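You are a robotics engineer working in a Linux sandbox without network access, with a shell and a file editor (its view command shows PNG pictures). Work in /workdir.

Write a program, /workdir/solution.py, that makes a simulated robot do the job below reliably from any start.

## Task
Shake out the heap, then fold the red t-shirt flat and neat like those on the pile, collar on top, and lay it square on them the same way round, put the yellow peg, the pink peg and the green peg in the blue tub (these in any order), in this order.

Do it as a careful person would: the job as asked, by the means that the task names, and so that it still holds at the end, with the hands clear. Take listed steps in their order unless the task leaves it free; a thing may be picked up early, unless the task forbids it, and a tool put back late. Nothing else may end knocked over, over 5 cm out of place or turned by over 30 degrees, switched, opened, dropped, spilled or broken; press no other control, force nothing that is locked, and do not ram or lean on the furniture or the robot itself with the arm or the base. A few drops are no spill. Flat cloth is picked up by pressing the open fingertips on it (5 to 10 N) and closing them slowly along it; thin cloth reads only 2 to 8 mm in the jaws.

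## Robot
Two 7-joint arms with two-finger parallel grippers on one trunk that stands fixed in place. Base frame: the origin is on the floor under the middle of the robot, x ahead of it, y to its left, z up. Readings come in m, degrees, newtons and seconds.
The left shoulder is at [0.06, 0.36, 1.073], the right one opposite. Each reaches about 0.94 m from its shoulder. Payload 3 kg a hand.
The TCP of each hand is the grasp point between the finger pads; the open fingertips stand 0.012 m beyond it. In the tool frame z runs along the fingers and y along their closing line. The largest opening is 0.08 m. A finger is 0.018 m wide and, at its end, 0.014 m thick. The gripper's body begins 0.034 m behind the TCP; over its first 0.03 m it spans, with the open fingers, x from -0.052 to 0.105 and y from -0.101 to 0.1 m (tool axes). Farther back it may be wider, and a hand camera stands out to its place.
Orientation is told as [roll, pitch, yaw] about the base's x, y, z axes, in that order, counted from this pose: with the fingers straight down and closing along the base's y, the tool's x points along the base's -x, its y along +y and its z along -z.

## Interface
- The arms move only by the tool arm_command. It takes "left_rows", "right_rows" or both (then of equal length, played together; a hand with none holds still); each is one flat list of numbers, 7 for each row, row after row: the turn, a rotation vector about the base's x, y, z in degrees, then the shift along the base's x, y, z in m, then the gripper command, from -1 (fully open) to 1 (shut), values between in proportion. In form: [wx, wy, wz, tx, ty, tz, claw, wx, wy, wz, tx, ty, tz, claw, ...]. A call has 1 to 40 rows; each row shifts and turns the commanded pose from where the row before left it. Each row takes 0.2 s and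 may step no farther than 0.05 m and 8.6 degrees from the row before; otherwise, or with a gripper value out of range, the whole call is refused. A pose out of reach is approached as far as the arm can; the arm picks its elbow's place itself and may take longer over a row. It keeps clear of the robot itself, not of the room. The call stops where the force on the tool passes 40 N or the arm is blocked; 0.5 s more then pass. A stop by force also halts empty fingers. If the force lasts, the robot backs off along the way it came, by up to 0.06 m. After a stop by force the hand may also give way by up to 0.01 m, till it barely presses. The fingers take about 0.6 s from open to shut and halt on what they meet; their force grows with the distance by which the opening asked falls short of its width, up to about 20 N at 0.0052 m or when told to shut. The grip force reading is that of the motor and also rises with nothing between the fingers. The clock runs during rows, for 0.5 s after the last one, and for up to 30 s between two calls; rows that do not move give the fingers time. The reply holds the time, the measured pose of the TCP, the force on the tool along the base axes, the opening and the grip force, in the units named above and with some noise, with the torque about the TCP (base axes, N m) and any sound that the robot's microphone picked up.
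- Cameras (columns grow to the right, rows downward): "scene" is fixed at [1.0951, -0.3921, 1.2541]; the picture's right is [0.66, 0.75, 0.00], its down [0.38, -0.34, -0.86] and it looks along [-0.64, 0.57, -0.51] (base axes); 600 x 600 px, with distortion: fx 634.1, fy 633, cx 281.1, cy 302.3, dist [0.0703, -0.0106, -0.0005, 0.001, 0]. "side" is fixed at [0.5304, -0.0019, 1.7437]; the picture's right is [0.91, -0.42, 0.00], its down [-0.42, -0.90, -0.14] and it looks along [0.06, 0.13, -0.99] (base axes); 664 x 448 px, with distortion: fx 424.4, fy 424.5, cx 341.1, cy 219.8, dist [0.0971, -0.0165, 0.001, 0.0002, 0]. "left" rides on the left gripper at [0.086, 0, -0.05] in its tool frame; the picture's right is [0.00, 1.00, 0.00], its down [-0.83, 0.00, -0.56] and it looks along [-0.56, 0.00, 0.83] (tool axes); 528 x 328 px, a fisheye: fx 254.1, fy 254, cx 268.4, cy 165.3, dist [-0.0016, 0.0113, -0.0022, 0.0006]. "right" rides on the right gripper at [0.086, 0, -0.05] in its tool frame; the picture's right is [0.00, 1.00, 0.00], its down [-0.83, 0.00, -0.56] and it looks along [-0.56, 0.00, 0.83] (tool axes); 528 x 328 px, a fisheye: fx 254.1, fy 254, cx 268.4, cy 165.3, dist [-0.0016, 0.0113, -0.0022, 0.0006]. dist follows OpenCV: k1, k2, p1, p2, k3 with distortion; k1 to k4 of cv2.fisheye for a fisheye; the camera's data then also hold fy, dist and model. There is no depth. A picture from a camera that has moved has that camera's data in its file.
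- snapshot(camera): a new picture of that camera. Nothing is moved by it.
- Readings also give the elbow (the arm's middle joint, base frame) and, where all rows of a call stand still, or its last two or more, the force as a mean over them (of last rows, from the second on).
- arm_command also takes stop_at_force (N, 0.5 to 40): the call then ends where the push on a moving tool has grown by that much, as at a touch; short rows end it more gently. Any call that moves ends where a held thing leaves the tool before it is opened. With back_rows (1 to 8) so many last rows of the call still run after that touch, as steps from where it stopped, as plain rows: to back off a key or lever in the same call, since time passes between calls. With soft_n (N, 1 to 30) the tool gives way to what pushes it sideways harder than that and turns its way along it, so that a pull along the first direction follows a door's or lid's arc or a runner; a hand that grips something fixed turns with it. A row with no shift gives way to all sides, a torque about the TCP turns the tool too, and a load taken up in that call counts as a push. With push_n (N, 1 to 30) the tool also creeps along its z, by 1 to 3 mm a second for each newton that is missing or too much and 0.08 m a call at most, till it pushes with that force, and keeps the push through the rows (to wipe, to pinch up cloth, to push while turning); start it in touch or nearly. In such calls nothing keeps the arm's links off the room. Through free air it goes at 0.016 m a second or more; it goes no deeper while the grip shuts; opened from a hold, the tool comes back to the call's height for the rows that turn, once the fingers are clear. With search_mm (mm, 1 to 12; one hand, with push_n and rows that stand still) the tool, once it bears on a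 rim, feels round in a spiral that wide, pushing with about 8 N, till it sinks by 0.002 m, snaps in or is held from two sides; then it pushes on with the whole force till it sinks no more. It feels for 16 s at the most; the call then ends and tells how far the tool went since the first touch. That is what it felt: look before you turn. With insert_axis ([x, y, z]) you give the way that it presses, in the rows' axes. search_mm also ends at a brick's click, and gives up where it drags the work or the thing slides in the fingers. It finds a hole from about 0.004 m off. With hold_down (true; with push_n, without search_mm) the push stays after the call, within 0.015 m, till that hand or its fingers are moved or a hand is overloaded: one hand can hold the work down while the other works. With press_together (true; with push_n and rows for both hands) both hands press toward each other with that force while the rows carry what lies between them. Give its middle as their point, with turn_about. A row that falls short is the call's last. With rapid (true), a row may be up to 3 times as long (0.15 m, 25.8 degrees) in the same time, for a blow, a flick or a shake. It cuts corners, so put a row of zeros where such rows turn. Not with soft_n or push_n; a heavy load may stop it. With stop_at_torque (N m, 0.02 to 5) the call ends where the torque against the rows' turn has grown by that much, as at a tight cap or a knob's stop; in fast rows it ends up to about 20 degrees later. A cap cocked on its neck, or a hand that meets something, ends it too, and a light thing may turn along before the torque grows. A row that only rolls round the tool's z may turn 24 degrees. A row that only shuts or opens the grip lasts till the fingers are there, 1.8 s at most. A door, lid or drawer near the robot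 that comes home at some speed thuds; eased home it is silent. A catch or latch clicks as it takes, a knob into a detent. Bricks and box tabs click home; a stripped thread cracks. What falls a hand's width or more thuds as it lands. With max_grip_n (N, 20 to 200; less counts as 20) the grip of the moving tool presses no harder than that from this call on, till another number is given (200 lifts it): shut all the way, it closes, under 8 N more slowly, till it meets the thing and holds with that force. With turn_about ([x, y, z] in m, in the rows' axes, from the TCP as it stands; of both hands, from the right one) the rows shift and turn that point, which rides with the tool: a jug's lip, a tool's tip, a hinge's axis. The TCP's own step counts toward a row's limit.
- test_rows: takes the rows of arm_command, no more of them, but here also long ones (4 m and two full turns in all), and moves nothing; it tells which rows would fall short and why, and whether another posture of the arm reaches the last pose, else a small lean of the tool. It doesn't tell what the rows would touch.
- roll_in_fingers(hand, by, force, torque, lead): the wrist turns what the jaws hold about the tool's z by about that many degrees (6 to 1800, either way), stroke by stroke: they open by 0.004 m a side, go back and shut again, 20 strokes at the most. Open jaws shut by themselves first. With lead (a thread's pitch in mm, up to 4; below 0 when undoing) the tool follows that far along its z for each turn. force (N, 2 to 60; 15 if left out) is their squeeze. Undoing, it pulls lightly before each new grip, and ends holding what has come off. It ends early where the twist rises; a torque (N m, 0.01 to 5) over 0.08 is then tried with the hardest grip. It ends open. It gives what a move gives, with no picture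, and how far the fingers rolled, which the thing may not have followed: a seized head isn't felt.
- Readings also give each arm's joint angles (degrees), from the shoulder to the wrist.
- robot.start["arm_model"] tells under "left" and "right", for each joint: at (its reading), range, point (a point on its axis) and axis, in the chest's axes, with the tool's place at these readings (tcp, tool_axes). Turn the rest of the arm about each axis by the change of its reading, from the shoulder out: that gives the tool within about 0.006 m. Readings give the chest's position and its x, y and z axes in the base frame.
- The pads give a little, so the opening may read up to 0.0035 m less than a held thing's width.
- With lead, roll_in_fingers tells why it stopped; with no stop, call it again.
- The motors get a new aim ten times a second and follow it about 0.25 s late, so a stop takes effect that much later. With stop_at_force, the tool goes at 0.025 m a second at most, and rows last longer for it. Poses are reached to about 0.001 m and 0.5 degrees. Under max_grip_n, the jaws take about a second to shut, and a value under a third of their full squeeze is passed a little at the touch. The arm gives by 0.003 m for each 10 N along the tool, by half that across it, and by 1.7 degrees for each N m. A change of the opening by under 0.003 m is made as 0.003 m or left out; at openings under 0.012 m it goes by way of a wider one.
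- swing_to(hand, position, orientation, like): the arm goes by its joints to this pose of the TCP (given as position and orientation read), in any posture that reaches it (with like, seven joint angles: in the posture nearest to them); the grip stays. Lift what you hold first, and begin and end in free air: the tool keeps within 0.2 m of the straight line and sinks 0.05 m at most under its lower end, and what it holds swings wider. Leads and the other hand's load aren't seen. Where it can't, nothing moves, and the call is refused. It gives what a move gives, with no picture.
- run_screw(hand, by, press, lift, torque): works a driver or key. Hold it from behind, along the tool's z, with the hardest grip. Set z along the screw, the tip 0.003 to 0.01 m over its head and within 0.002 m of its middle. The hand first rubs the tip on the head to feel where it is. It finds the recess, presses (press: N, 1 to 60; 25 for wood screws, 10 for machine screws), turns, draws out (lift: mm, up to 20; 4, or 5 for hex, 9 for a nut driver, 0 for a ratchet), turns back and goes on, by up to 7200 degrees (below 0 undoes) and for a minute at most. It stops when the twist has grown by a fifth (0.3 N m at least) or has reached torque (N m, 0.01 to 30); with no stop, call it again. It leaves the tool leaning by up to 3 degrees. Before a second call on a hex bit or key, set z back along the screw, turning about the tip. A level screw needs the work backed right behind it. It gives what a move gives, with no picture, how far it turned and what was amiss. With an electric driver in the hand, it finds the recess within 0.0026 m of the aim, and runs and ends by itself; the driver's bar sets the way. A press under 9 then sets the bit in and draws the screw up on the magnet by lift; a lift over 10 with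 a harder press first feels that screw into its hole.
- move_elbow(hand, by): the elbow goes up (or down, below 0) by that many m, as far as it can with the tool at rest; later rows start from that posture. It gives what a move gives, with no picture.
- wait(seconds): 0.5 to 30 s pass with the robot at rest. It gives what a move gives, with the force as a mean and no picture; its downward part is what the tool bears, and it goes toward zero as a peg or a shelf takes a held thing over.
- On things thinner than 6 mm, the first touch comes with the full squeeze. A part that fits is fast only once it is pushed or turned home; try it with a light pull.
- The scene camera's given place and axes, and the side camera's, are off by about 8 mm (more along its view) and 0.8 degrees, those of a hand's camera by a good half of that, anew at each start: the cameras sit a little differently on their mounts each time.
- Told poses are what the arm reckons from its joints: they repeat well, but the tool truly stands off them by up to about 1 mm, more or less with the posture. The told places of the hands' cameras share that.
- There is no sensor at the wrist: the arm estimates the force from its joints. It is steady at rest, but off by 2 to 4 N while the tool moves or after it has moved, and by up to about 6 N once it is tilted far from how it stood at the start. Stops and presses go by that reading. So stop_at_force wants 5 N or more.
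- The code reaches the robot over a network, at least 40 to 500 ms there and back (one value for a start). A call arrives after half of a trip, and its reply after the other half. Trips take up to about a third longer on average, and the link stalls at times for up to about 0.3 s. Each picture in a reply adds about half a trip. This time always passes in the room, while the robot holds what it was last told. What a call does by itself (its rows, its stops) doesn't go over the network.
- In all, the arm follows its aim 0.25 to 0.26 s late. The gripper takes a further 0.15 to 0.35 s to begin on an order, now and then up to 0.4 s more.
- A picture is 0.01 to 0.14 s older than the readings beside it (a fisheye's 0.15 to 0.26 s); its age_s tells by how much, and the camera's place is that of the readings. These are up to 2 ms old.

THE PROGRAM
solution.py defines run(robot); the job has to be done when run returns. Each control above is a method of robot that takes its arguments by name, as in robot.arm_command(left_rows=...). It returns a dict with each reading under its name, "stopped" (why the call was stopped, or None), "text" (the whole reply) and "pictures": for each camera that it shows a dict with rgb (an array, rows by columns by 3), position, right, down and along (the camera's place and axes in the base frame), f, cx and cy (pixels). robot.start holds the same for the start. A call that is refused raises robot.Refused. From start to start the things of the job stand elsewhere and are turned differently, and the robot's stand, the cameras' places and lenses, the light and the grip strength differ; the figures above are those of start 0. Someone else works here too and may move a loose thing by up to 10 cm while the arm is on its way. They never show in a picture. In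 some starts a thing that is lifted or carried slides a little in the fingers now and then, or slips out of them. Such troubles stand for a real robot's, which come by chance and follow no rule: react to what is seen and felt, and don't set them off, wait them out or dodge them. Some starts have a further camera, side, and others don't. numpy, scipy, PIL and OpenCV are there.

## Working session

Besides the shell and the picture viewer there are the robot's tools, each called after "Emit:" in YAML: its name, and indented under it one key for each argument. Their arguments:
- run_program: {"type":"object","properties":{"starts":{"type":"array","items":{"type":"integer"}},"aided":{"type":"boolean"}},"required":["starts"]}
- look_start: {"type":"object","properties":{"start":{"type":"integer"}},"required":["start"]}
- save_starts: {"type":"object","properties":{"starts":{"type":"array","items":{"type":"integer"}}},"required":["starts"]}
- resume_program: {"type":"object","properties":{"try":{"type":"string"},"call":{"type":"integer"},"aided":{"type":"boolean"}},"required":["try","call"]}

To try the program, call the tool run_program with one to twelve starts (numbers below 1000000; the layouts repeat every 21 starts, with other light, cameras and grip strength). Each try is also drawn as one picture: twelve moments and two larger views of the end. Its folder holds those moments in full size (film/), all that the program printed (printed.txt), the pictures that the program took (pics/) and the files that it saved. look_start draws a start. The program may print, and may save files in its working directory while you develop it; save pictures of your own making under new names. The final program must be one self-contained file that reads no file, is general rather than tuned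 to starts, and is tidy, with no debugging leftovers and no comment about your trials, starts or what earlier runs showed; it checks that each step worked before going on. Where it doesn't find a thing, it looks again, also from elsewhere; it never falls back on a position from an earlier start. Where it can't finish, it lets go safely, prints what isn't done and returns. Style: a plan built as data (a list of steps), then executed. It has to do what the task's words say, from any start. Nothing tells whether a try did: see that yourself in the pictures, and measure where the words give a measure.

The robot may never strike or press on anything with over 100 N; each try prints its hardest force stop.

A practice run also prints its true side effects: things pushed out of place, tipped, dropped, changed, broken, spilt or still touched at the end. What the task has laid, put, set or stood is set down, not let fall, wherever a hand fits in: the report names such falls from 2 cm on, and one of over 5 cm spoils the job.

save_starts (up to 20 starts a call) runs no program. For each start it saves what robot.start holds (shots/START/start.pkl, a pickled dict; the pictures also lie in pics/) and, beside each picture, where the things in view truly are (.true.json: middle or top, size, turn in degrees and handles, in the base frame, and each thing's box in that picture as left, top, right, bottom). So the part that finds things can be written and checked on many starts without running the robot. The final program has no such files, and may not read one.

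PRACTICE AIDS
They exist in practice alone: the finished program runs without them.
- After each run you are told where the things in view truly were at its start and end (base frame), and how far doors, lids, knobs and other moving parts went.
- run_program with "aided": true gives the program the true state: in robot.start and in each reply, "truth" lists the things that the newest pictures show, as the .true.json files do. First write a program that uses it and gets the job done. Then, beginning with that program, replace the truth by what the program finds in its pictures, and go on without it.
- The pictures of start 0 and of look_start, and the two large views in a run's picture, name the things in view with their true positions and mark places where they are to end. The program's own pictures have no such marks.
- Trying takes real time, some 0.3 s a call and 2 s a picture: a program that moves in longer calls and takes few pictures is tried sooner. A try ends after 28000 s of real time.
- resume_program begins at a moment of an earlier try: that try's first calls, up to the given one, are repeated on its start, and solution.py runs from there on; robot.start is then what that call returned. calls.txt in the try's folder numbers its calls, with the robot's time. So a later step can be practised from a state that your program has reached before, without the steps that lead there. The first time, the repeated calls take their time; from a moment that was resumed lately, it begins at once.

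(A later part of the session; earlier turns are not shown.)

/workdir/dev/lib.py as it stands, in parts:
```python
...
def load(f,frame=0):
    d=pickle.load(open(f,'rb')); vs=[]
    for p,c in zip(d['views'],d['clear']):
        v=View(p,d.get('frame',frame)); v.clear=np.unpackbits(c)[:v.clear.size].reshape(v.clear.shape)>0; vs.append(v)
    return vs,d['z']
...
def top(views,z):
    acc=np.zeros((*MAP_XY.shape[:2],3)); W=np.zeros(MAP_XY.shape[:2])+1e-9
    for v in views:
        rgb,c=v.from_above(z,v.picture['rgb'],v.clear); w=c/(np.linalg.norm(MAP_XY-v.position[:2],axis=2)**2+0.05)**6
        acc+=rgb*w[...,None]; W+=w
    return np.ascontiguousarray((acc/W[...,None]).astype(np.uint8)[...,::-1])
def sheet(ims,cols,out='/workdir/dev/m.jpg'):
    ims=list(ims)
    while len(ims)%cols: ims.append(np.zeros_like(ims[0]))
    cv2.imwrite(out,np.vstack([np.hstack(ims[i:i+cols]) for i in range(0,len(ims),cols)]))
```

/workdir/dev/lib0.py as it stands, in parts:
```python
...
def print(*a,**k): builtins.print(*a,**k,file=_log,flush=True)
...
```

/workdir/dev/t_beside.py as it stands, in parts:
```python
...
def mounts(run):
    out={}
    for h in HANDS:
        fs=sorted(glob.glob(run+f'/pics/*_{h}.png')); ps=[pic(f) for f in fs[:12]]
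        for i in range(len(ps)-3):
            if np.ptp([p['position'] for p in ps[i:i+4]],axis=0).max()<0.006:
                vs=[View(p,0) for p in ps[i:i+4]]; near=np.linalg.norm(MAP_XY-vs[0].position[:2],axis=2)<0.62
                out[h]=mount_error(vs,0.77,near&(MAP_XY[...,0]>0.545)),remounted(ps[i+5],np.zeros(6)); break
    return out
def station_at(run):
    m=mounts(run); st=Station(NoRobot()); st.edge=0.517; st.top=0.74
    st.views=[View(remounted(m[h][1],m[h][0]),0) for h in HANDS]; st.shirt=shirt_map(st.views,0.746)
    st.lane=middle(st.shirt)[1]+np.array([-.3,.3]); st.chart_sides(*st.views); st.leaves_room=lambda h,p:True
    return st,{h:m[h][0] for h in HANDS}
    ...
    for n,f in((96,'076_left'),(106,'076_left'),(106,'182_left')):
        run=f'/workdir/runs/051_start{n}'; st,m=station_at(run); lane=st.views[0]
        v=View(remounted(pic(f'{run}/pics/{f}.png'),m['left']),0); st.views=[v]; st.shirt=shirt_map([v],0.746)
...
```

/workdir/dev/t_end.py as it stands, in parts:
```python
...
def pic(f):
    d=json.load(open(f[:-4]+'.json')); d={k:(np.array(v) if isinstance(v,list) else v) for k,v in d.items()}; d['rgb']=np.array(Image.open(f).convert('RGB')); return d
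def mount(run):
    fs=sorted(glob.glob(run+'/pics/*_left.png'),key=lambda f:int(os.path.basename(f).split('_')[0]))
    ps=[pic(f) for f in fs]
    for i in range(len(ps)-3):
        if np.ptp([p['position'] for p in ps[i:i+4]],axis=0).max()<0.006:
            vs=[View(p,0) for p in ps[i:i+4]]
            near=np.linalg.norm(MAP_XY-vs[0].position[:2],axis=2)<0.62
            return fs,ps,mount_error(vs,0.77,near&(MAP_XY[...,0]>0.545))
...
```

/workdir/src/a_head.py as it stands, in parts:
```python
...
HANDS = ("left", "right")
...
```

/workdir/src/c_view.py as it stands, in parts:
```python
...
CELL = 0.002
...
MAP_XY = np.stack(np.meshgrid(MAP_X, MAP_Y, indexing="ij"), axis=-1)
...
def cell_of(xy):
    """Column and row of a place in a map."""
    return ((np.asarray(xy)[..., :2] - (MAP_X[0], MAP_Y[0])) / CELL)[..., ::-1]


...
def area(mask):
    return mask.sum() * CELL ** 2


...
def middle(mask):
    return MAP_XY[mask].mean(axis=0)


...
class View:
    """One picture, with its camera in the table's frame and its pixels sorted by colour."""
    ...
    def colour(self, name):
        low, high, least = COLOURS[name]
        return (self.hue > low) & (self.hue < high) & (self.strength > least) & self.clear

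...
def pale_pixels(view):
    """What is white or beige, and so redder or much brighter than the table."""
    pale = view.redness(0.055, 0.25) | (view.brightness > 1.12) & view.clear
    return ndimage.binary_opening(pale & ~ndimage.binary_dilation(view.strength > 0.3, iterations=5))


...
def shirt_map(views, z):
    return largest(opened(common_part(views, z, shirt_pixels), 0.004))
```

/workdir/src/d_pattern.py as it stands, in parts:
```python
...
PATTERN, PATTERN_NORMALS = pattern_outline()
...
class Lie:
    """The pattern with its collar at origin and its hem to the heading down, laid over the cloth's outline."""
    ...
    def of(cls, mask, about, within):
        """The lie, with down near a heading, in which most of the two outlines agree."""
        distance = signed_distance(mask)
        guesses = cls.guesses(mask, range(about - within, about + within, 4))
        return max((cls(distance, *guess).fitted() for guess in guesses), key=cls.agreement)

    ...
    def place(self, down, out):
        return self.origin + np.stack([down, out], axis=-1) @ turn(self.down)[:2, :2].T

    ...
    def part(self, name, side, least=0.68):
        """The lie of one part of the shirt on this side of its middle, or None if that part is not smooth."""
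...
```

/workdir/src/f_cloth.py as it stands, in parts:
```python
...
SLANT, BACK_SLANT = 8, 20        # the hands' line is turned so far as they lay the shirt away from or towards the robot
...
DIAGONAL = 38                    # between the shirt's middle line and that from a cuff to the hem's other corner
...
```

Emit:
run_program:
  starts: [107,108,109,110,111,112,113,114,115,116,117,118]

```text
start 107: the program ran to its end; ended at 596 s after 275 calls; force stops 0; side effects: none; picture: runs/052_start107/film.png
truly, at the start (base frame, m): small red t-shirt middle [0.767, -0.109, 0.772], its own corners (two of the hem, then the upper outer ends) [[0.846, -0.105, 0.741], [0.774, -0.114, 0.741], [0.718, -0.011, 0.741], [0.822, -0.186, 0.741]], the middle of its top edge [0.683, -0.087, 0.745], 20% lying open; yellow peg middle [0.584, 0.412, 0.749], turned -92.0 degrees; peg tub top [0.608, 0.218, 0.744], turned -97.0 degrees; pink peg middle [0.635, 0.358, 0.749], turned -83.0 degrees; green peg middle [0.687, 0.375, 0.749], turned -92.0 degrees; blue tub middle [0.608, 0.218, 0.765], turned -97.0 degrees
truly, at the end (base frame, m): small red t-shirt middle [0.855, 0.219, 0.798], its own corners (two of the hem, then the upper outer ends) [[0.958, 0.271, 0.783], [0.893, 0.158, 0.783], [0.881, 0.187, 0.792], [0.887, 0.155, 0.809]], the middle of its top edge [0.967, 0.169, 0.783], 28% lying open; yellow peg middle [0.626, 0.228, 0.753], turned -74.0 degrees; peg tub top [0.608, 0.218, 0.744], turned -97.0 degrees; pink peg middle [0.58, 0.224, 0.752], turned -98.0 degrees; green peg middle [0.608, 0.218, 0.755], turned -70.0 degrees; blue tub middle [0.608, 0.218, 0.765], turned -97.0 degrees; washing basket middle [0.721, -0.519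, 0.785], turned -4.0 degrees
Setback at 'bring the pile within reach': the shirt does not lie as this step needs
Setback at 'lay the shirt on the pile': the shirt does not lie as this step needs
Done.

start 108: the program ran to its end; ended at 838 s after 355 calls; force stops 1, the hardest at 40 N; side effects: none; picture: runs/052_start108/film.png
truly, at the start (base frame, m): small red t-shirt middle [0.77, -0.063, 0.775], its own corners (two of the hem, then the upper outer ends) [[0.763, -0.107, 0.741], [0.743, -0.057, 0.742], [0.76, 0.053, 0.741], [0.828, -0.103, 0.741]], the middle of its top edge [0.771, -0.033, 0.796], 18% lying open; yellow peg middle [0.561, 0.465, 0.749], turned 102.0 degrees; peg tub top [0.635, 0.287, 0.744], turned -67.0 degrees; pink peg middle [0.621, 0.459, 0.749], turned -80.0 degrees; green peg middle [0.69, 0.451, 0.749], turned -70.0 degrees; blue tub middle [0.635, 0.287, 0.765], turned -67.0 degrees
truly, at the end (base frame, m): small red t-shirt middle [0.871, 0.273, 0.797], its own corners (two of the hem, then the upper outer ends) [[0.974, 0.314, 0.784], [0.909, 0.211, 0.787], [0.903, 0.266, 0.786], [0.909, 0.203, 0.808]], the middle of its top edge [0.983, 0.228, 0.783], 29% lying open; yellow peg middle [0.651, 0.303, 0.753], turned 126.0 degrees; peg tub top [0.635, 0.287, 0.744], turned -67.0 degrees; pink peg middle [0.621, 0.273, 0.753], turned -34.0 degrees; green peg middle [0.635, 0.288, 0.753], turned -49.0 degrees; blue tub middle [0.635, 0.287, 0.765], turned -67.0 degrees; washing basket middle [0.726, -0.458, 0.785], turned -2.0 degrees
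Setback at 'spread the shirt out': the shirt does not lie as this step needs
Done.

start 109: the program ran to its end; ended at 657 s after 286 calls; force stops 2, the hardest at 40 N; side effects: none; picture: runs/052_start109/film.png
truly, at the start (base frame, m): small red t-shirt middle [0.773, -0.041, 0.772], its own corners (two of the hem, then the upper outer ends) [[0.694, -0.046, 0.741], [0.766, -0.037, 0.741], [0.822, -0.139, 0.741], [0.718, 0.036, 0.741]], the middle of its top edge [0.857, -0.063, 0.745], 21% lying open; yellow peg middle [0.564, 0.46, 0.749], turned -70.0 degrees; peg tub top [0.62, 0.277, 0.744], turned -76.0 degrees; pink peg middle [0.629, 0.464, 0.749], turned -107.0 degrees; green peg middle [0.702, 0.442, 0.749], turned -91.0 degrees; blue tub middle [0.62, 0.277, 0.765], turned -76.0 degrees
truly, at the end (base frame, m): small red t-shirt middle [0.857, 0.28, 0.795], its own corners (two of the hem, then the upper outer ends) [[0.935, 0.321, 0.79], [0.918, 0.254, 0.784], [0.919, 0.334, 0.798], [0.933, 0.236, 0.797]], the middle of its top edge [0.98, 0.256, 0.781], 29% lying open; yellow peg middle [0.636, 0.286, 0.753], turned -64.0 degrees; peg tub top [0.62, 0.277, 0.744], turned -76.0 degrees; pink peg middle [0.606, 0.264, 0.753], turned -43.0 degrees; green peg middle [0.618, 0.278, 0.771], turned -64.0 degrees; blue tub middle [0.62, 0.277, 0.765], turned -76.0 degrees; washing basket middle [0.804, -0.445, 0.785], turned 0.0 degrees
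Done.

start 110: the program ran to its end; ended at 864 s after 373 calls; force stops 2, the hardest at 40 N; side effects: none; picture: runs/052_start110/film.png
truly, at the start (base frame, m): small red t-shirt middle [0.767, -0.009, 0.772], its own corners (two of the hem, then the upper outer ends) [[0.846, -0.005, 0.741], [0.774, -0.014, 0.741], [0.718, 0.089, 0.741], [0.822, -0.086, 0.741]], the middle of its top edge [0.683, 0.013, 0.745], 20% lying open; yellow peg middle [0.57, 0.5, 0.749], turned -91.0 degrees; peg tub top [0.624, 0.276, 0.744], turned -72.0 degrees; pink peg middle [0.629, 0.446, 0.749], turned -101.0 degrees; green peg middle [0.688, 0.472, 0.749], turned -105.0 degrees; blue tub middle [0.624, 0.276, 0.765], turned -72.0 degrees
truly, at the end (base frame, m): small red t-shirt middle [0.889, 0.366, 0.796], its own corners (two of the hem, then the upper outer ends) [[0.96, 0.37, 0.784], [0.928, 0.318, 0.784], [0.937, 0.368, 0.793], [0.945, 0.297, 0.795]], the middle of its top edge [0.997, 0.308, 0.773], 27% lying open; yellow peg middle [0.643, 0.282, 0.753], turned -78.0 degrees; peg tub top [0.624, 0.276, 0.744], turned -72.0 degrees; pink peg middle [0.604, 0.27, 0.753], turned -68.0 degrees; green peg middle [0.623, 0.279, 0.753], turned -74.0 degrees; blue tub middle [0.624, 0.276, 0.765], turned -72.0 degrees; washing basket middle [0.791, -0.361, 0.785], turned 8.0 degrees
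Setback at 'spread the shirt out': the shirt does not lie as this step needs
Done.

start 111: the program ran to its end; ended at 529 s after 223 calls; force stops 1, the hardest at 40 N; side effects: none; picture: runs/052_start111/film.png
truly, at the start (base frame, m): small red t-shirt middle [0.767, -0.109, 0.772], its own corners (two of the hem, then the upper outer ends) [[0.846, -0.105, 0.741], [0.774, -0.114, 0.741], [0.718, -0.011, 0.741], [0.822, -0.186, 0.741]], the middle of its top edge [0.683, -0.087, 0.745], 20% lying open; yellow peg middle [0.555, 0.422, 0.749], turned -33.0 degrees; peg tub top [0.606, 0.209, 0.744], turned -86.0 degrees; pink peg middle [0.634, 0.337, 0.749], turned -102.0 degrees; green peg middle [0.705, 0.384, 0.749], turned -111.0 degrees; blue tub middle [0.606, 0.209, 0.765], turned -86.0 degrees
truly, at the end (base frame, m): small red t-shirt middle [0.864, 0.274, 0.796], its own corners (two of the hem, then the upper outer ends) [[0.937, 0.353, 0.785], [0.917, 0.26, 0.785], [0.901, 0.304, 0.783], [0.934, 0.234, 0.789]], the middle of its top edge [0.996, 0.258, 0.775], 31% lying open; yellow peg middle [0.628, 0.21, 0.753], turned -91.0 degrees; peg tub top [0.606, 0.209, 0.744], turned -86.0 degrees; pink peg middle [0.584, 0.206, 0.753], turned -83.0 degrees; green peg middle [0.603, 0.214, 0.753], turned -89.0 degrees; blue tub middle [0.606, 0.209, 0.765], turned -86.0 degrees; washing basket middle [0.726, -0.489, 0.785], turned -11.0 degrees
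Done.

start 112: the program ran to its end; ended at 921 s after 383 calls; force stops 2, the hardest at 40 N; side effects: none; picture: runs/052_start112/film.png
truly, at the start (base frame, m): small red t-shirt middle [0.77, -0.037, 0.775], its own corners (two of the hem, then the upper outer ends) [[0.777, 0.007, 0.741], [0.797, -0.043, 0.742], [0.779, -0.153, 0.741], [0.712, 0.003, 0.741]], the middle of its top edge [0.769, -0.066, 0.797], 18% lying open; yellow peg middle [0.584, 0.42, 0.749], turned -93.0 degrees; peg tub top [0.641, 0.296, 0.744], turned -94.0 degrees; pink peg middle [0.63, 0.442, 0.749], turned -83.0 degrees; green peg middle [0.684, 0.449, 0.749], turned -96.0 degrees; blue tub middle [0.641, 0.296, 0.765], turned -94.0 degrees
truly, at the end (base frame, m): small red t-shirt middle [0.872, 0.344, 0.796], its own corners (two of the hem, then the upper outer ends) [[0.949, 0.387, 0.783], [0.946, 0.326, 0.784], [0.914, 0.363, 0.79], [0.936, 0.299, 0.802]], the middle of its top edge [0.993, 0.338, 0.778], 27% lying open; yellow peg middle [0.642, 0.318, 0.753], turned -5.0 degrees; peg tub top [0.641, 0.296, 0.744], turned -93.0 degrees; pink peg middle [0.618, 0.276, 0.752], turned -33.0 degrees; green peg middle [0.638, 0.289, 0.761], turned -31.0 degrees; blue tub middle [0.641, 0.296, 0.765], turned -93.0 degrees; washing basket middle [0.797, -0.43, 0.785], turned 1.0 degrees
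Setback at 'spread the shirt out': the shirt does not lie as this step needs
Done.

start 113: the program ran to its end; ended at 1370 s after 583 calls; force stops 2, the hardest at 40 N; side effects: none; picture: runs/052_start113/film.png
truly, at the start (base frame, m): small red t-shirt middle [0.77, -0.013, 0.775], its own corners (two of the hem, then the upper outer ends) [[0.763, -0.057, 0.741], [0.743, -0.007, 0.742], [0.76, 0.103, 0.741], [0.828, -0.053, 0.741]], the middle of its top edge [0.771, 0.017, 0.796], 18% lying open; yellow peg middle [0.57, 0.49, 0.749], turned -93.0 degrees; peg tub top [0.626, 0.324, 0.744], turned -85.0 degrees; pink peg middle [0.633, 0.49, 0.749], turned -107.0 degrees; green peg middle [0.709, 0.501, 0.749], turned -59.0 degrees; blue tub middle [0.626, 0.324, 0.765], turned -85.0 degrees
truly, at the end (base frame, m): small red t-shirt middle [0.678, -0.025, 0.772], its own corners (two of the hem, then the upper outer ends) [[0.736, -0.102, 0.786], [0.715, -0.055, 0.812], [0.717, -0.09, 0.748], [0.608, 0.052, 0.745]], the middle of its top edge [0.712, -0.035, 0.742], 16% lying open; yellow peg middle [0.57, 0.49, 0.749], turned -93.0 degrees; peg tub top [0.626, 0.324, 0.744], turned -85.0 degrees; pink peg middle [0.633, 0.49, 0.749], turned -107.0 degrees; green peg middle [0.709, 0.501, 0.749], turned -59.0 degrees; blue tub middle [0.626, 0.324, 0.765], turned -85.0 degrees; washing basket middle [0.727, -0.413, 0.785], turned 3.0 degrees
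Setback at 'fold it in half': the shirt does not lie as this step needs
Setback at 'spread the shirt out': the shirt does not lie as this step needs
Setback at 'spread the shirt out': the shirt does not lie as this step needs
Setback at 'spread the shirt out': the shirt does not lie as this step needs
Setback at 'shake out the heap': the left hand has no cloth
Setback at 'spread the shirt out': the shirt does not lie as this step needs
Not done: spread the shirt out; smooth it with its chest up; fold its sides under; fold it in half; bring the pile within reach; lay the shirt on the pile; slide the pile back to its place; put the yellow peg in the tub; put the pink peg in the tub; put the green peg in the tub

start 114: the program ran to its end; ended at 3 s after 3 calls; force stops 0; side effects: none; picture: runs/052_start114/film.png
truly, at the start (base frame, m): small red t-shirt middle [0.536, -0.549, 0.772], its own corners (two of the hem, then the upper outer ends) [[0.595, -0.601, 0.741], [0.538, -0.557, 0.741], [0.57, -0.445, 0.741], [0.52, -0.642, 0.741]], the middle of its top edge [0.492, -0.474, 0.745], 20% lying open; yellow peg middle [0.719, -0.091, 0.749], turned -122.0 degrees; peg tub top [0.666, -0.24, 0.744], turned -145.0 degrees; pink peg middle [0.784, -0.109, 0.749], turned -138.0 degrees; green peg middle [0.786, -0.166, 0.749], turned -136.0 degrees; blue tub middle [0.666, -0.24, 0.765], turned -145.0 degrees; folded green t-shirt middle [0.861, -0.396, 0.771], turned -128.0 degrees
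truly, at the end (base frame, m): small red t-shirt middle [0.536, -0.549, 0.772], its own corners (two of the hem, then the upper outer ends) [[0.595, -0.601, 0.741], [0.538, -0.557, 0.741], [0.57, -0.445, 0.741], [0.52, -0.642, 0.741]], the middle of its top edge [0.492, -0.474, 0.745], 20% lying open; yellow peg middle [0.719, -0.091, 0.749], turned -122.0 degrees; peg tub top [0.666, -0.24, 0.744], turned -145.0 degrees; pink peg middle [0.784, -0.109, 0.749], turned -138.0 degrees; green peg middle [0.786, -0.166, 0.749], turned -136.0 degrees
Setback at 'find the table and the heap': the table stands too far from the left arm to fold with both hands
Not done: find the table and the heap; shake out the heap; lay a shoulder of the shirt bare; spread the shirt out; smooth it with its chest up; fold its sides under; fold it in half; bring the pile within reach; lay the shirt on the pile; slide the pile back to its place; put the yellow peg in the tub; put the pink peg in the tub; put the green peg in the tub

start 115: the program ran to its end; ended at 644 s after 256 calls; force stops 0; side effects: none; picture: runs/052_start115/film.png
truly, at the start (base frame, m): small red t-shirt middle [0.773, 0.009, 0.772], its own corners (two of the hem, then the upper outer ends) [[0.694, 0.004, 0.741], [0.766, 0.013, 0.741], [0.822, -0.089, 0.741], [0.718, 0.086, 0.741]], the middle of its top edge [0.857, -0.013, 0.745], 21% lying open; yellow peg middle [0.57, 0.49, 0.749], turned -90.0 degrees; peg tub top [0.642, 0.324, 0.744], turned -57.0 degrees; pink peg middle [0.627, 0.47, 0.749], turned -91.0 degrees; green peg middle [0.683, 0.474, 0.749], turned -94.0 degrees; blue tub middle [0.642, 0.324, 0.765], turned -57.0 degrees
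truly, at the end (base frame, m): small red t-shirt middle [0.865, 0.341, 0.796], its own corners (two of the hem, then the upper outer ends) [[0.968, 0.386, 0.785], [0.931, 0.289, 0.785], [0.909, 0.347, 0.787], [0.911, 0.277, 0.802]], the middle of its top edge [0.985, 0.329, 0.777], 28% lying open; yellow peg middle [0.651, 0.344, 0.753], turned -28.0 degrees; peg tub top [0.642, 0.324, 0.744], turned -57.0 degrees; pink peg middle [0.627, 0.307, 0.753], turned -41.0 degrees; green peg middle [0.643, 0.325, 0.761], turned -27.0 degrees; blue tub middle [0.642, 0.324, 0.765], turned -57.0 degrees; washing basket middle [0.794, -0.364, 0.785], turned 12.0 degrees
Done.

start 116: the program ran to its end; ended at 616 s after 260 calls; force stops 1, the hardest at 40 N; side effects: none; picture: runs/052_start116/film.png
truly, at the start (base frame, m): small red t-shirt middle [0.77, -0.113, 0.775], its own corners (two of the hem, then the upper outer ends) [[0.763, -0.157, 0.741], [0.743, -0.107, 0.742], [0.76, 0.003, 0.741], [0.828, -0.153, 0.741]], the middle of its top edge [0.771, -0.083, 0.796], 18% lying open; yellow peg middle [0.547, 0.441, 0.749], turned 102.0 degrees; peg tub top [0.607, 0.237, 0.744], turned -88.0 degrees; pink peg middle [0.625, 0.406, 0.749], turned -75.0 degrees; green peg middle [0.677, 0.394, 0.749], turned -85.0 degrees; blue tub middle [0.607, 0.237, 0.765], turned -88.0 degrees
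truly, at the end (base frame, m): small red t-shirt middle [0.845, 0.204, 0.797], its own corners (two of the hem, then the upper outer ends) [[0.942, 0.228, 0.783], [0.866, 0.137, 0.787], [0.894, 0.185, 0.782], [0.888, 0.137, 0.802]], the middle of its top edge [0.958, 0.157, 0.77], 29% lying open; yellow peg middle [0.625, 0.245, 0.753], turned 109.0 degrees; peg tub top [0.607, 0.237, 0.744], turned -88.0 degrees; pink peg middle [0.593, 0.221, 0.753], turned -76.0 degrees; green peg middle [0.607, 0.239, 0.771], turned 120.0 degrees; blue tub middle [0.607, 0.237, 0.765], turned -88.0 degrees; washing basket middle [0.768, -0.492, 0.785], turned -1.0 degrees
Done.

start 117: the program ran to its end; ended at 113 s after 103 calls; force stops 1, the hardest at 40 N; side effects: none; picture: runs/052_start117/film.png
truly, at the start (base frame, m): small red t-shirt middle [0.767, -0.109, 0.772], its own corners (two of the hem, then the upper outer ends) [[0.846, -0.105, 0.741], [0.774, -0.114, 0.741], [0.718, -0.011, 0.741], [0.822, -0.186, 0.741]], the middle of its top edge [0.683, -0.087, 0.745], 20% lying open; yellow peg middle [0.57, 0.39, 0.749], turned -90.0 degrees; peg tub top [0.605, 0.23, 0.744], turned -87.0 degrees; pink peg middle [0.629, 0.399, 0.749], turned -69.0 degrees; green peg middle [0.706, 0.404, 0.749], turned -97.0 degrees; blue tub middle [0.605, 0.23, 0.765], turned -87.0 degrees; folded green t-shirt middle [0.843, 0.215, 0.771], turned -84.0 degrees; folded blue t-shirt middle [0.846, 0.221, 0.75], turned -85.0 degrees
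truly, at the end (base frame, m): small red t-shirt middle [0.767, -0.109, 0.772], its own corners (two of the hem, then the upper outer ends) [[0.846, -0.105, 0.741], [0.774, -0.114, 0.741], [0.718, -0.011, 0.741], [0.822, -0.186, 0.741]], the middle of its top edge [0.683, -0.087, 0.745], 20% lying open; yellow peg middle [0.57, 0.39, 0.749], turned -90.0 degrees; peg tub top [0.605, 0.23, 0.744], turned -87.0 degrees; pink peg middle [0.629, 0.399, 0.749], turned -69.0 degrees; green peg middle [0.706, 0.404, 0.749], turned -97.0 degrees; blue tub middle [0.605, 0.23, 0.765], turned -87.0 degrees
Setback at 'shake out the heap': the right hand can't get at the shirt
Setback at 'shake out the heap': the right hand can't get at the shirt
Setback at 'shake out the heap': the right hand can't get at the shirt
Setback at 'shake out the heap': the right hand can't get at the shirt
Setback at 'shake out the heap': the right hand can't get at the shirt
Setback at 'shake out the heap': stopped in row 16 (right hand): the force on the tool passed its limit at 40 N (the readings are from after the stop); the commanded pose is now the measured one
Not done: shake out the heap; lay a shoulder of the shirt bare; spread the shirt out; smooth it with its chest up; fold its sides under; fold it in half; bring the pile within reach; lay the shirt on the pile; slide the pile back to its place; put the yellow peg in the tub; put the pink peg in the tub; put the green peg in the tub

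start 118: the program ran to its end; ended at 914 s after 382 calls; force stops 2, the hardest at 40 N; side effects: green peg was let fall 4 cm into its place; picture: runs/052_start118/film.png
truly, at the start (base frame, m): small red t-shirt middle [0.77, -0.013, 0.775], its own corners (two of the hem, then the upper outer ends) [[0.763, -0.057, 0.741], [0.743, -0.007, 0.742], [0.761, 0.102, 0.741], [0.828, -0.053, 0.741]], the middle of its top edge [0.771, 0.016, 0.796], 18% lying open; yellow peg middle [0.577, 0.486, 0.749], turned -77.0 degrees; peg tub top [0.611, 0.286, 0.744], turned -83.0 degrees; pink peg middle [0.642, 0.46, 0.749], turned -92.0 degrees; green peg middle [0.703, 0.45, 0.749], turned -101.0 degrees; blue tub middle [0.611, 0.286, 0.765], turned -83.0 degrees
truly, at the end (base frame, m): small red t-shirt middle [0.873, 0.389, 0.796], its own corners (two of the hem, then the upper outer ends) [[0.972, 0.399, 0.783], [0.924, 0.34, 0.786], [0.933, 0.399, 0.787], [0.908, 0.324, 0.805]], the middle of its top edge [0.992, 0.361, 0.778], 27% lying open; yellow peg middle [0.634, 0.288, 0.753], turned -82.0 degrees; peg tub top [0.612, 0.285, 0.744], turned -83.0 degrees; pink peg middle [0.592, 0.284, 0.753], turned -87.0 degrees; green peg middle [0.619, 0.272, 0.752], turned -77.0 degrees; blue tub middle [0.612, 0.285, 0.765], turned -83.0 degrees; washing basket middle [0.816, -0.426, 0.785], turned 0.0 degrees
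Setback at 'spread the shirt out': the shirt does not lie as this step needs
Setback at 'spread the shirt out': the shirt does not lie as this step needs
Done.
```

```bash
cd /workdir; cat > dev/t_117.py <<'E'
import sys
__name__='x'
exec(open('/workdir/dev/t_beside.py').read())
run='/workdir/runs/052_start117'; st,m=station_at(run); print(m,st.lane,{k:area(v[0]) for k,v in st.things.items()},area(st.shirt))
ims=[]
for v in st.views: ims.append(cv2.resize(v.picture['rgb'][...,::-1],(800,497)))
for v in st.views:
    im=v.picture['rgb'][...,::-1].copy(); im[pale_pixels(v)]=(255,0,255); im[v.colour('green')|v.colour('blue')]=(255,255,0); ims.append(cv2.resize(im,(800,497)))
im=top(st.views,0.746); im[st.heights>0.06,2]=255; im[(st.heights>0)&(st.heights<0.06),0]=255; ims.append(cv2.resize(im[::-1,::-1],(800,497)))
ims.append(cv2.resize(cv2.imread(sorted(glob.glob(run+'/film/*.png'))[-2]),(800,497)))
sheet(ims,2)
E
python3 dev/t_117.py; tail -n 32 runs/052_start117/calls.txt | awk '{printf "%s %s %s | ", $1,$2,substr($4,1,4)}'; cat src/d_pattern.py
```

```text
{'left': array([ 0.003, -0.001, -0.   , -0.001,  0.001, -0.007]), 'right': array([ 0.002,  0.002, -0.002, -0.001,  0.004, -0.001])} [-0.77  -0.396] {'basket': np.float64(0.004667999999999999), 'low things': np.float64(0.053543999999999994)} 0.059896
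72 79.6 arm_ | 73 81.8 arm_ | 74 83.1 arm_ | 75 83.2 snap | 76 83.3 snap | 77 85.7 arm_ | 78 85.8 snap | 79 85.9 snap | 80 88.3 arm_ | 81 89.1 arm_ | 82 89.8 arm_ | 83 90.6 arm_ | 84 91.3 arm_ | 85 92.1 arm_ | 86 94.3 arm_ | 87 95.6 arm_ | 88 95.7 snap | 89 95.8 snap | 90 98.2 arm_ | 91 98.3 snap | 92 98.4 snap | 93 100.8 arm_ | 94 104.5 arm_ | 95 105.3 arm_ | 96 106.0 arm_ | 97 106.8 arm_ | 98 107.5 arm_ | 99 108.9 arm_ | 100 111.3 arm_ | 101 112.6 arm_ | 102 112.7 snap | 103 112.8 snap | 
# ------------------------------------------------------------ shirt's pattern

LENGTH, HALF_WIDTH = 0.42, 0.156
# The corners of one half of the flat shirt: (down from the collar, out from the middle).
CUFF, HEM = (0.111, 0.251), (LENGTH, HALF_WIDTH)
CORNERS = ((0.016, 0.025), (0.0, 0.05), (0.043, 0.145), CUFF, (0.189, 0.203), (0.184, 0.163), HEM)
# Stretches of that outline: (down from, down to, out from, out to).
PARTS = {"shoulder": (0.0, 0.05, -0.07, 0.15), "sleeve": (0.0, 0.2, 0.04, 0.26), "hem": (0.31, LENGTH, 0.02, 0.17)}


def pattern_outline(step=0.012):
    """Points round the flat shirt, and the outward normal at each."""
    half = np.array(CORNERS)
    corners = np.vstack([half, half[::-1] * (1, -1)])
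    points, normals = [], []
    for a, b in zip(corners, np.roll(corners, -1, axis=0)):
        count = max(2, int(round(np.linalg.norm(b - a) / step)))
        points += [a + (b - a) * (k + 0.5) / count for k in range(count)]
        normals += [unit((a[1] - b[1], b[0] - a[0]))] * count
    return np.array(points), np.array(normals)


PATTERN, PATTERN_NORMALS = pattern_outline()


def signed_distance(mask):
    inside, outside = (cv2.distanceTransform(m.astype(np.uint8), cv2.DIST_L2, 5) for m in (mask, ~mask))
    return (outside - inside) * CELL


class Lie:
    """The pattern with its collar at origin and its hem to the heading down, laid over the cloth's outline."""

    def __init__(self, distance, origin, down):
        self.distance, self.origin, self.down = distance, np.asarray(origin), down

    @classmethod
    def of(cls, mask, about, within):
        """The lie, with down near a heading, in which most of the two outlines agree."""
        distance = signed_distance(mask)
        guesses = cls.guesses(mask, range(about - within, about + within, 4))
        return max((cls(distance, *guess).fitted() for guess in guesses), key=cls.agreement)

    @staticmethod
    def guesses(mask, headings, count=6, bin_size=0.006):
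        """The origins and headings for which most pairs of outline points vote."""
        edge = outline(mask)[::2]
        facing = heading(np.roll(edge, -2, axis=0) - np.roll(edge, 2, axis=0))
        facing += 90 if sample(mask, edge + 0.005 * towards(facing + 90)).mean() < 0.5 else -90
        found = []
        for down in headings:
            i, k = np.nonzero(np.abs(wrap(facing[:, None] - heading(PATTERN_NORMALS) - down)) < 14)
            cells = np.round((edge[i] - PATTERN[k] @ turn(down)[:2, :2].T) / bin_size).astype(int)
            low = cells.min(axis=0)
            votes = np.zeros(np.ptp(cells, axis=0) + 1, np.float32)
            np.add.at(votes, tuple((cells - low).T), 1)
            votes = cv2.blur(votes, (3, 3))
            found.append((votes.max(), (np.unravel_index(votes.argmax(), votes.shape) + low) * bin_size, down))
        guesses = []
        for _, origin, down in sorted(found, key=lambda f: -f[0]):
            if all(abs(wrap(down - other)) > 10 for _, other in guesses):
                guesses.append((origin, down))
        return guesses[:count]

    def place(self, down, out):
        return self.origin + np.stack([down, out], axis=-1) @ turn(self.down)[:2, :2].T

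    def agreement(self, chosen=slice(None), tolerance=0.008):
        """The share of the chosen points of the pattern that lie on the cloth's outline."""
        inner, outer = (sample(self.distance, self.place(*(PATTERN[chosen] + step * PATTERN_NORMALS[chosen]).T))
                        for step in (-0.005, 0.005))
        return np.mean(np.exp(-((inner + outer) / 2 / tolerance) ** 2) * np.clip((outer - inner) / 0.008, 0, 1))

    def fitted(self, chosen=slice(None), shift=(0.0, 0.0)):
        """The lie near this one in which the chosen points agree best; the search begins so far off."""
        pivot = PATTERN[chosen].mean(axis=0)
        there = self.place(*pivot)

        def moved(by):
            return Lie(self.distance, there + by[:2] - turn(self.down + by[2])[:2, :2] @ pivot, self.down + by[2])

        simplex = np.append(shift, 0.0) + np.vstack([np.zeros(3), np.diag([0.01, 0.01, 4.0])])
        return moved(optimize.minimize(lambda by: 60 * by[:2] @ by[:2] - moved(by).agreement(chosen), simplex[0],
                                       method="Nelder-Mead", options={"initial_simplex": simplex, "maxfev": 100}).x)

    def part(self, name, side, least=0.68):
        """The lie of one part of the shirt on this side of its middle, or None if that part is not smooth."""
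        top, bottom, inner, outer = PARTS[name]
        down, out = PATTERN[:, 0], PATTERN[:, 1] * side
        chosen = (down > top - 1e-6) & (down < bottom + 1e-6) & (out > inner) & (out < outer)
        lie = max((self.fitted(chosen, shift) for shift in ((0, 0), (0.025, 0), (-0.025, 0), (0, 0.025), (0, -0.025))),
                  key=lambda lie: lie.agreement(chosen))
        note('  PART', name, side, round(lie.agreement(chosen), 2), lie.origin, round(lie.down), 'of', self.origin, round(self.down))  #dev
        return lie if lie.agreement(chosen) > least and abs(lie.down - self.down) < 20 else None
```

View /workdir/dev/m.jpg

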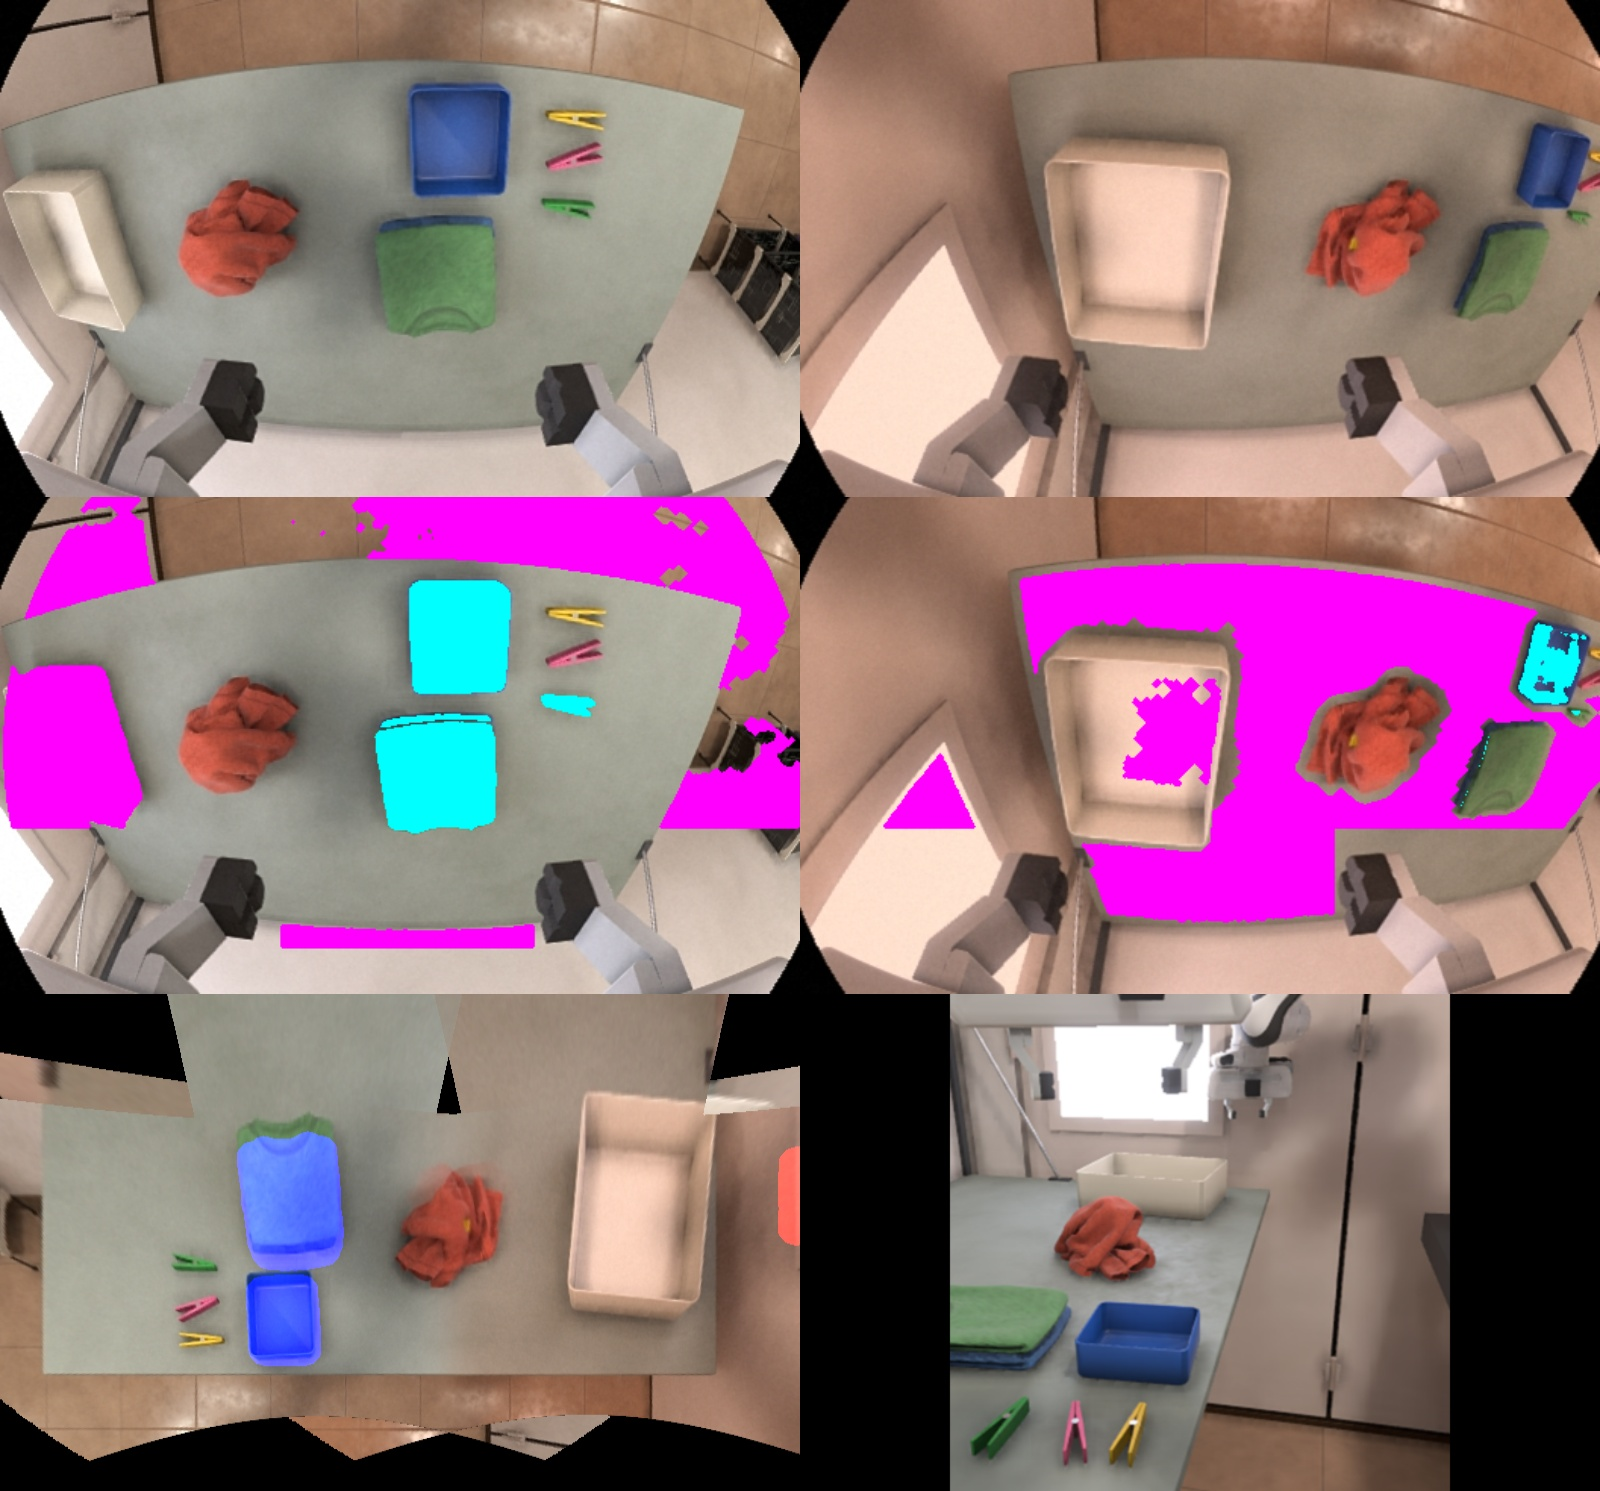

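```bash
cd /workdir; cat > dev/t_cast.py <<'E'
exec(open('/workdir/dev/t_end.py').read().split('ims=[];raws')[0])
def est(chroma,clear,g,c,r):
    gr=clear&(np.abs(chroma-c).max(axis=2)<r)&(g>60)
    if not gr.any(): return 0,np.zeros(2)
    return gr.sum()/clear.sum(),np.median(chroma[gr&(chroma[...,0]<=np.percentile(chroma[gr,0],50))],axis=0)
for run in sorted(glob.glob('/workdir/runs/05[12]_start*')):
  for h in HANDS:
    fs=sorted(glob.glob(run+f'/pics/*_{h}.png')); fs=fs[1:8:2]+fs[9::max(1,len(fs)//5)]; rows=[]
    for f in fs:
        v=View(pic(f),0); log=np.log(v.rgb+8); ch=(log[...,[0,2]]-log[...,[1]])[::3,::3]; cl=v.clear[::3,::3]; g=v.rgb[::3,::3,1]
        s,a=est(ch,cl,g,(-0.05,-0.04),0.1); _,w=est(ch,cl,g,(0.05,-0.04),0.2); _,b=est(ch,cl,g,w,0.08)
        rows.append([s,*a,*(b-a)])
    rows=np.array(rows); print(run[-3:],h[0],'share %.2f-%.2f'%(rows[:,0].min(),rows[:,0].max()),np.median(rows[:,1:3],axis=0),'diff',np.abs(rows[:,3:]).max(axis=0))
E
cat > dev/t_sh.py <<'E'
import sys
__name__='x'
exec(open('/workdir/dev/t_beside.py').read())
ims=[];log=[]
def note(*a):
    if a[0].strip()=='PART': log.append('%s%.2f/%d'%(a[1][:2],a[3],a[5]-a[8]))
for run in [f'/workdir/runs/052_start{n}' for n in (108,110,112,113,118,109,111,115,116)]+[f'/workdir/runs/051_start{n}' for n in (96,106)]:
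    for f in sorted(glob.glob(run+'/pics/*_left.png')):
        d=json.load(open(f[:-3]+'json')); k=int(os.path.basename(f)[:3])
        if abs(d['right'][0])<0.99 or d['position'][2]<1.2 or os.path.exists(f'{run}/pics/{k+1:03d}_right.png'): continue
        v=View(pic(f),0); m=shirt_map([v],0.746)
        if area(m)<0.03: continue
        xy=MAP_XY[m]
        if not(xy[:,0].max()>0.72 and middle(m)[0]<0.67 and xy[xy[:,1].argmin(),0]<0.68 and xy[xy[:,0].argmax(),1]>middle(m)[1]-0.06): continue
        log.clear(); lie=Lie.of(m,BACK_SLANT-90-DIAGONAL,24); a=lie.part('sleeve',1); b=lie.part('shoulder',1)
        c=int((middle(m)[1]+0.8)/CELL); im=top([v],0.746); P=cell_of(lie.place(*PATTERN.T)).astype(int)
        for q in P: cv2.circle(im,tuple(map(int,q)),1,(255,255,255),-1)
        im=im[70:320,c-150:c+150][::-1,::-1].copy()
        cv2.putText(im,f'{run[-3:]} {k} {"OK" if a and b else "NO"} {area(m):.3f}',(3,14),0,0.5,(255,255,255),1); cv2.putText(im,' '.join(log),(3,30),0,0.5,(0,255,255),1); ims.append(im)
sheet(ims[:30],6)
E
(timeout 50 python3 dev/t_cast.py > /tmp/a.txt 2>&1 & timeout 70 python3 dev/t_sh.py; wait); cat /tmp/a.txt
```

```text
100 l share 0.19-0.19 [-0.061 -0.024] diff [0.177 0.058]
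100 r share 0.49-0.49 [-0.072 -0.034] diff [0. 0.]
101 l share 0.41-0.77 [-0.069 -0.053] diff [0.001 0.001]
101 r share 0.29-0.51 [-0.004 -0.101] diff [0.006 0.004]
102 l share 0.37-0.75 [-0.069  0.004] diff [0.002 0.001]
102 r share 0.40-0.71 [-0.039 -0.01 ] diff [0.001 0.001]
103 l share 0.44-0.77 [-0.079  0.001] diff [0.001 0.   ]
103 r share 0.42-0.83 [-0.06  -0.014] diff [0.002 0.001]
104 l share 0.41-0.82 [-0.081 -0.015] diff [0.002 0.   ]
104 r share 0.48-0.86 [-0.071 -0.022] diff [0.002 0.002]
105 l share 0.36-0.72 [-0.014 -0.061] diff [0.001 0.   ]
105 r share 0.35-0.59 [-0.019 -0.047] diff [0.003 0.004]
106 l share 0.40-0.76 [-0.064 -0.037] diff [0.002 0.001]
106 r share 0.41-0.79 [-0.058 -0.057] diff [0.001 0.001]
t95 l share 0.44-0.79 [-0.088 -0.066] diff [0.002 0.01 ]
t95 r share 0.40-0.74 [-0.036 -0.067] diff [0.001 0.001]
t96 l share 0.36-0.73 [-0.022 -0.059] diff [0.001 0.002]
t96 r share 0.37-0.63 [-0.021 -0.05 ] diff [0.002 0.005]
t97 l share 0.40-0.79 [-0.08   0.001] diff [0.002 0.004]
t97 r share 0.31-0.53 [ 0.019 -0.061] diff [0.003 0.005]
t98 l share 0.35-0.68 [-0.01  -0.093] diff [0.002 0.003]
t98 r share 0.32-0.58 [-0.006 -0.082] diff [0.005 0.03 ]
t99 l share 0.31-0.68 [ 0.01 -0.07] diff [0.002 0.007]
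t99 r share 0.30-0.55 [-0.007 -0.08 ] diff [0.005 0.005]
107 l share 0.34-0.56 [-0.028 -0.029] diff [0.001 0.002]
107 r share 0.22-0.41 [ 0.027 -0.043] diff [0.008 0.009]
108 l share 0.34-0.76 [-0.023 -0.029] diff [0.001 0.002]
108 r share 0.40-0.73 [-0.042 -0.018] diff [0.002 0.002]
109 l share 0.38-0.56 [-0.029 -0.07 ] diff [0. 0.]
109 r share 0.43-0.82 [-0.069 -0.028] diff [0.002 0.001]
110 l share 0.31-0.74 [ 0.018 -0.082] diff [0.003 0.007]
110 r share 0.34-0.60 [-0.014 -0.062] diff [0.002 0.003]
111 l share 0.17-0.42 [ 0.028 -0.112] diff [0.006 0.021]
111 r share 0.40-0.73 [-0.034 -0.071] diff [0.    0.001]
112 l share 0.39-0.65 [-0.045 -0.074] diff [0.001 0.001]
112 r share 0.41-0.78 [-0.058 -0.072] diff [0.001 0.001]
113 l share 0.30-0.51 [-0.001 -0.04 ] diff [0.002 0.   ]
113 r share 0.32-0.53 [-0.013 -0.048] diff [0.004 0.005]
114 l share 0.18-0.18 [-0.079 -0.011] diff [0.207 0.097]
114 r share 0.48-0.48 [-0.081 -0.015] diff [0. 0.]
115 l share 0.15-0.36 [-0.136  0.014] diff [0.07  0.018]
115 r share 0.39-0.67 [-0.032 -0.062] diff [0.001 0.001]
116 l share 0.36-0.54 [-0.019 -0.092] diff [0.001 0.   ]
116 r share 0.40-0.71 [-0.033 -0.073] diff [0.001 0.   ]
117 l share 0.32-0.50 [-0.004 -0.078] diff [0.002 0.005]
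117 r share 0.00-0.00 [-0.006 -0.005] diff [0.264 0.147]
118 l share 0.41-0.67 [-0.026 -0.053] diff [0.001 0.003]
118 r share 0.34-0.56 [ 0.004 -0.077] diff [0.003 0.006]
```

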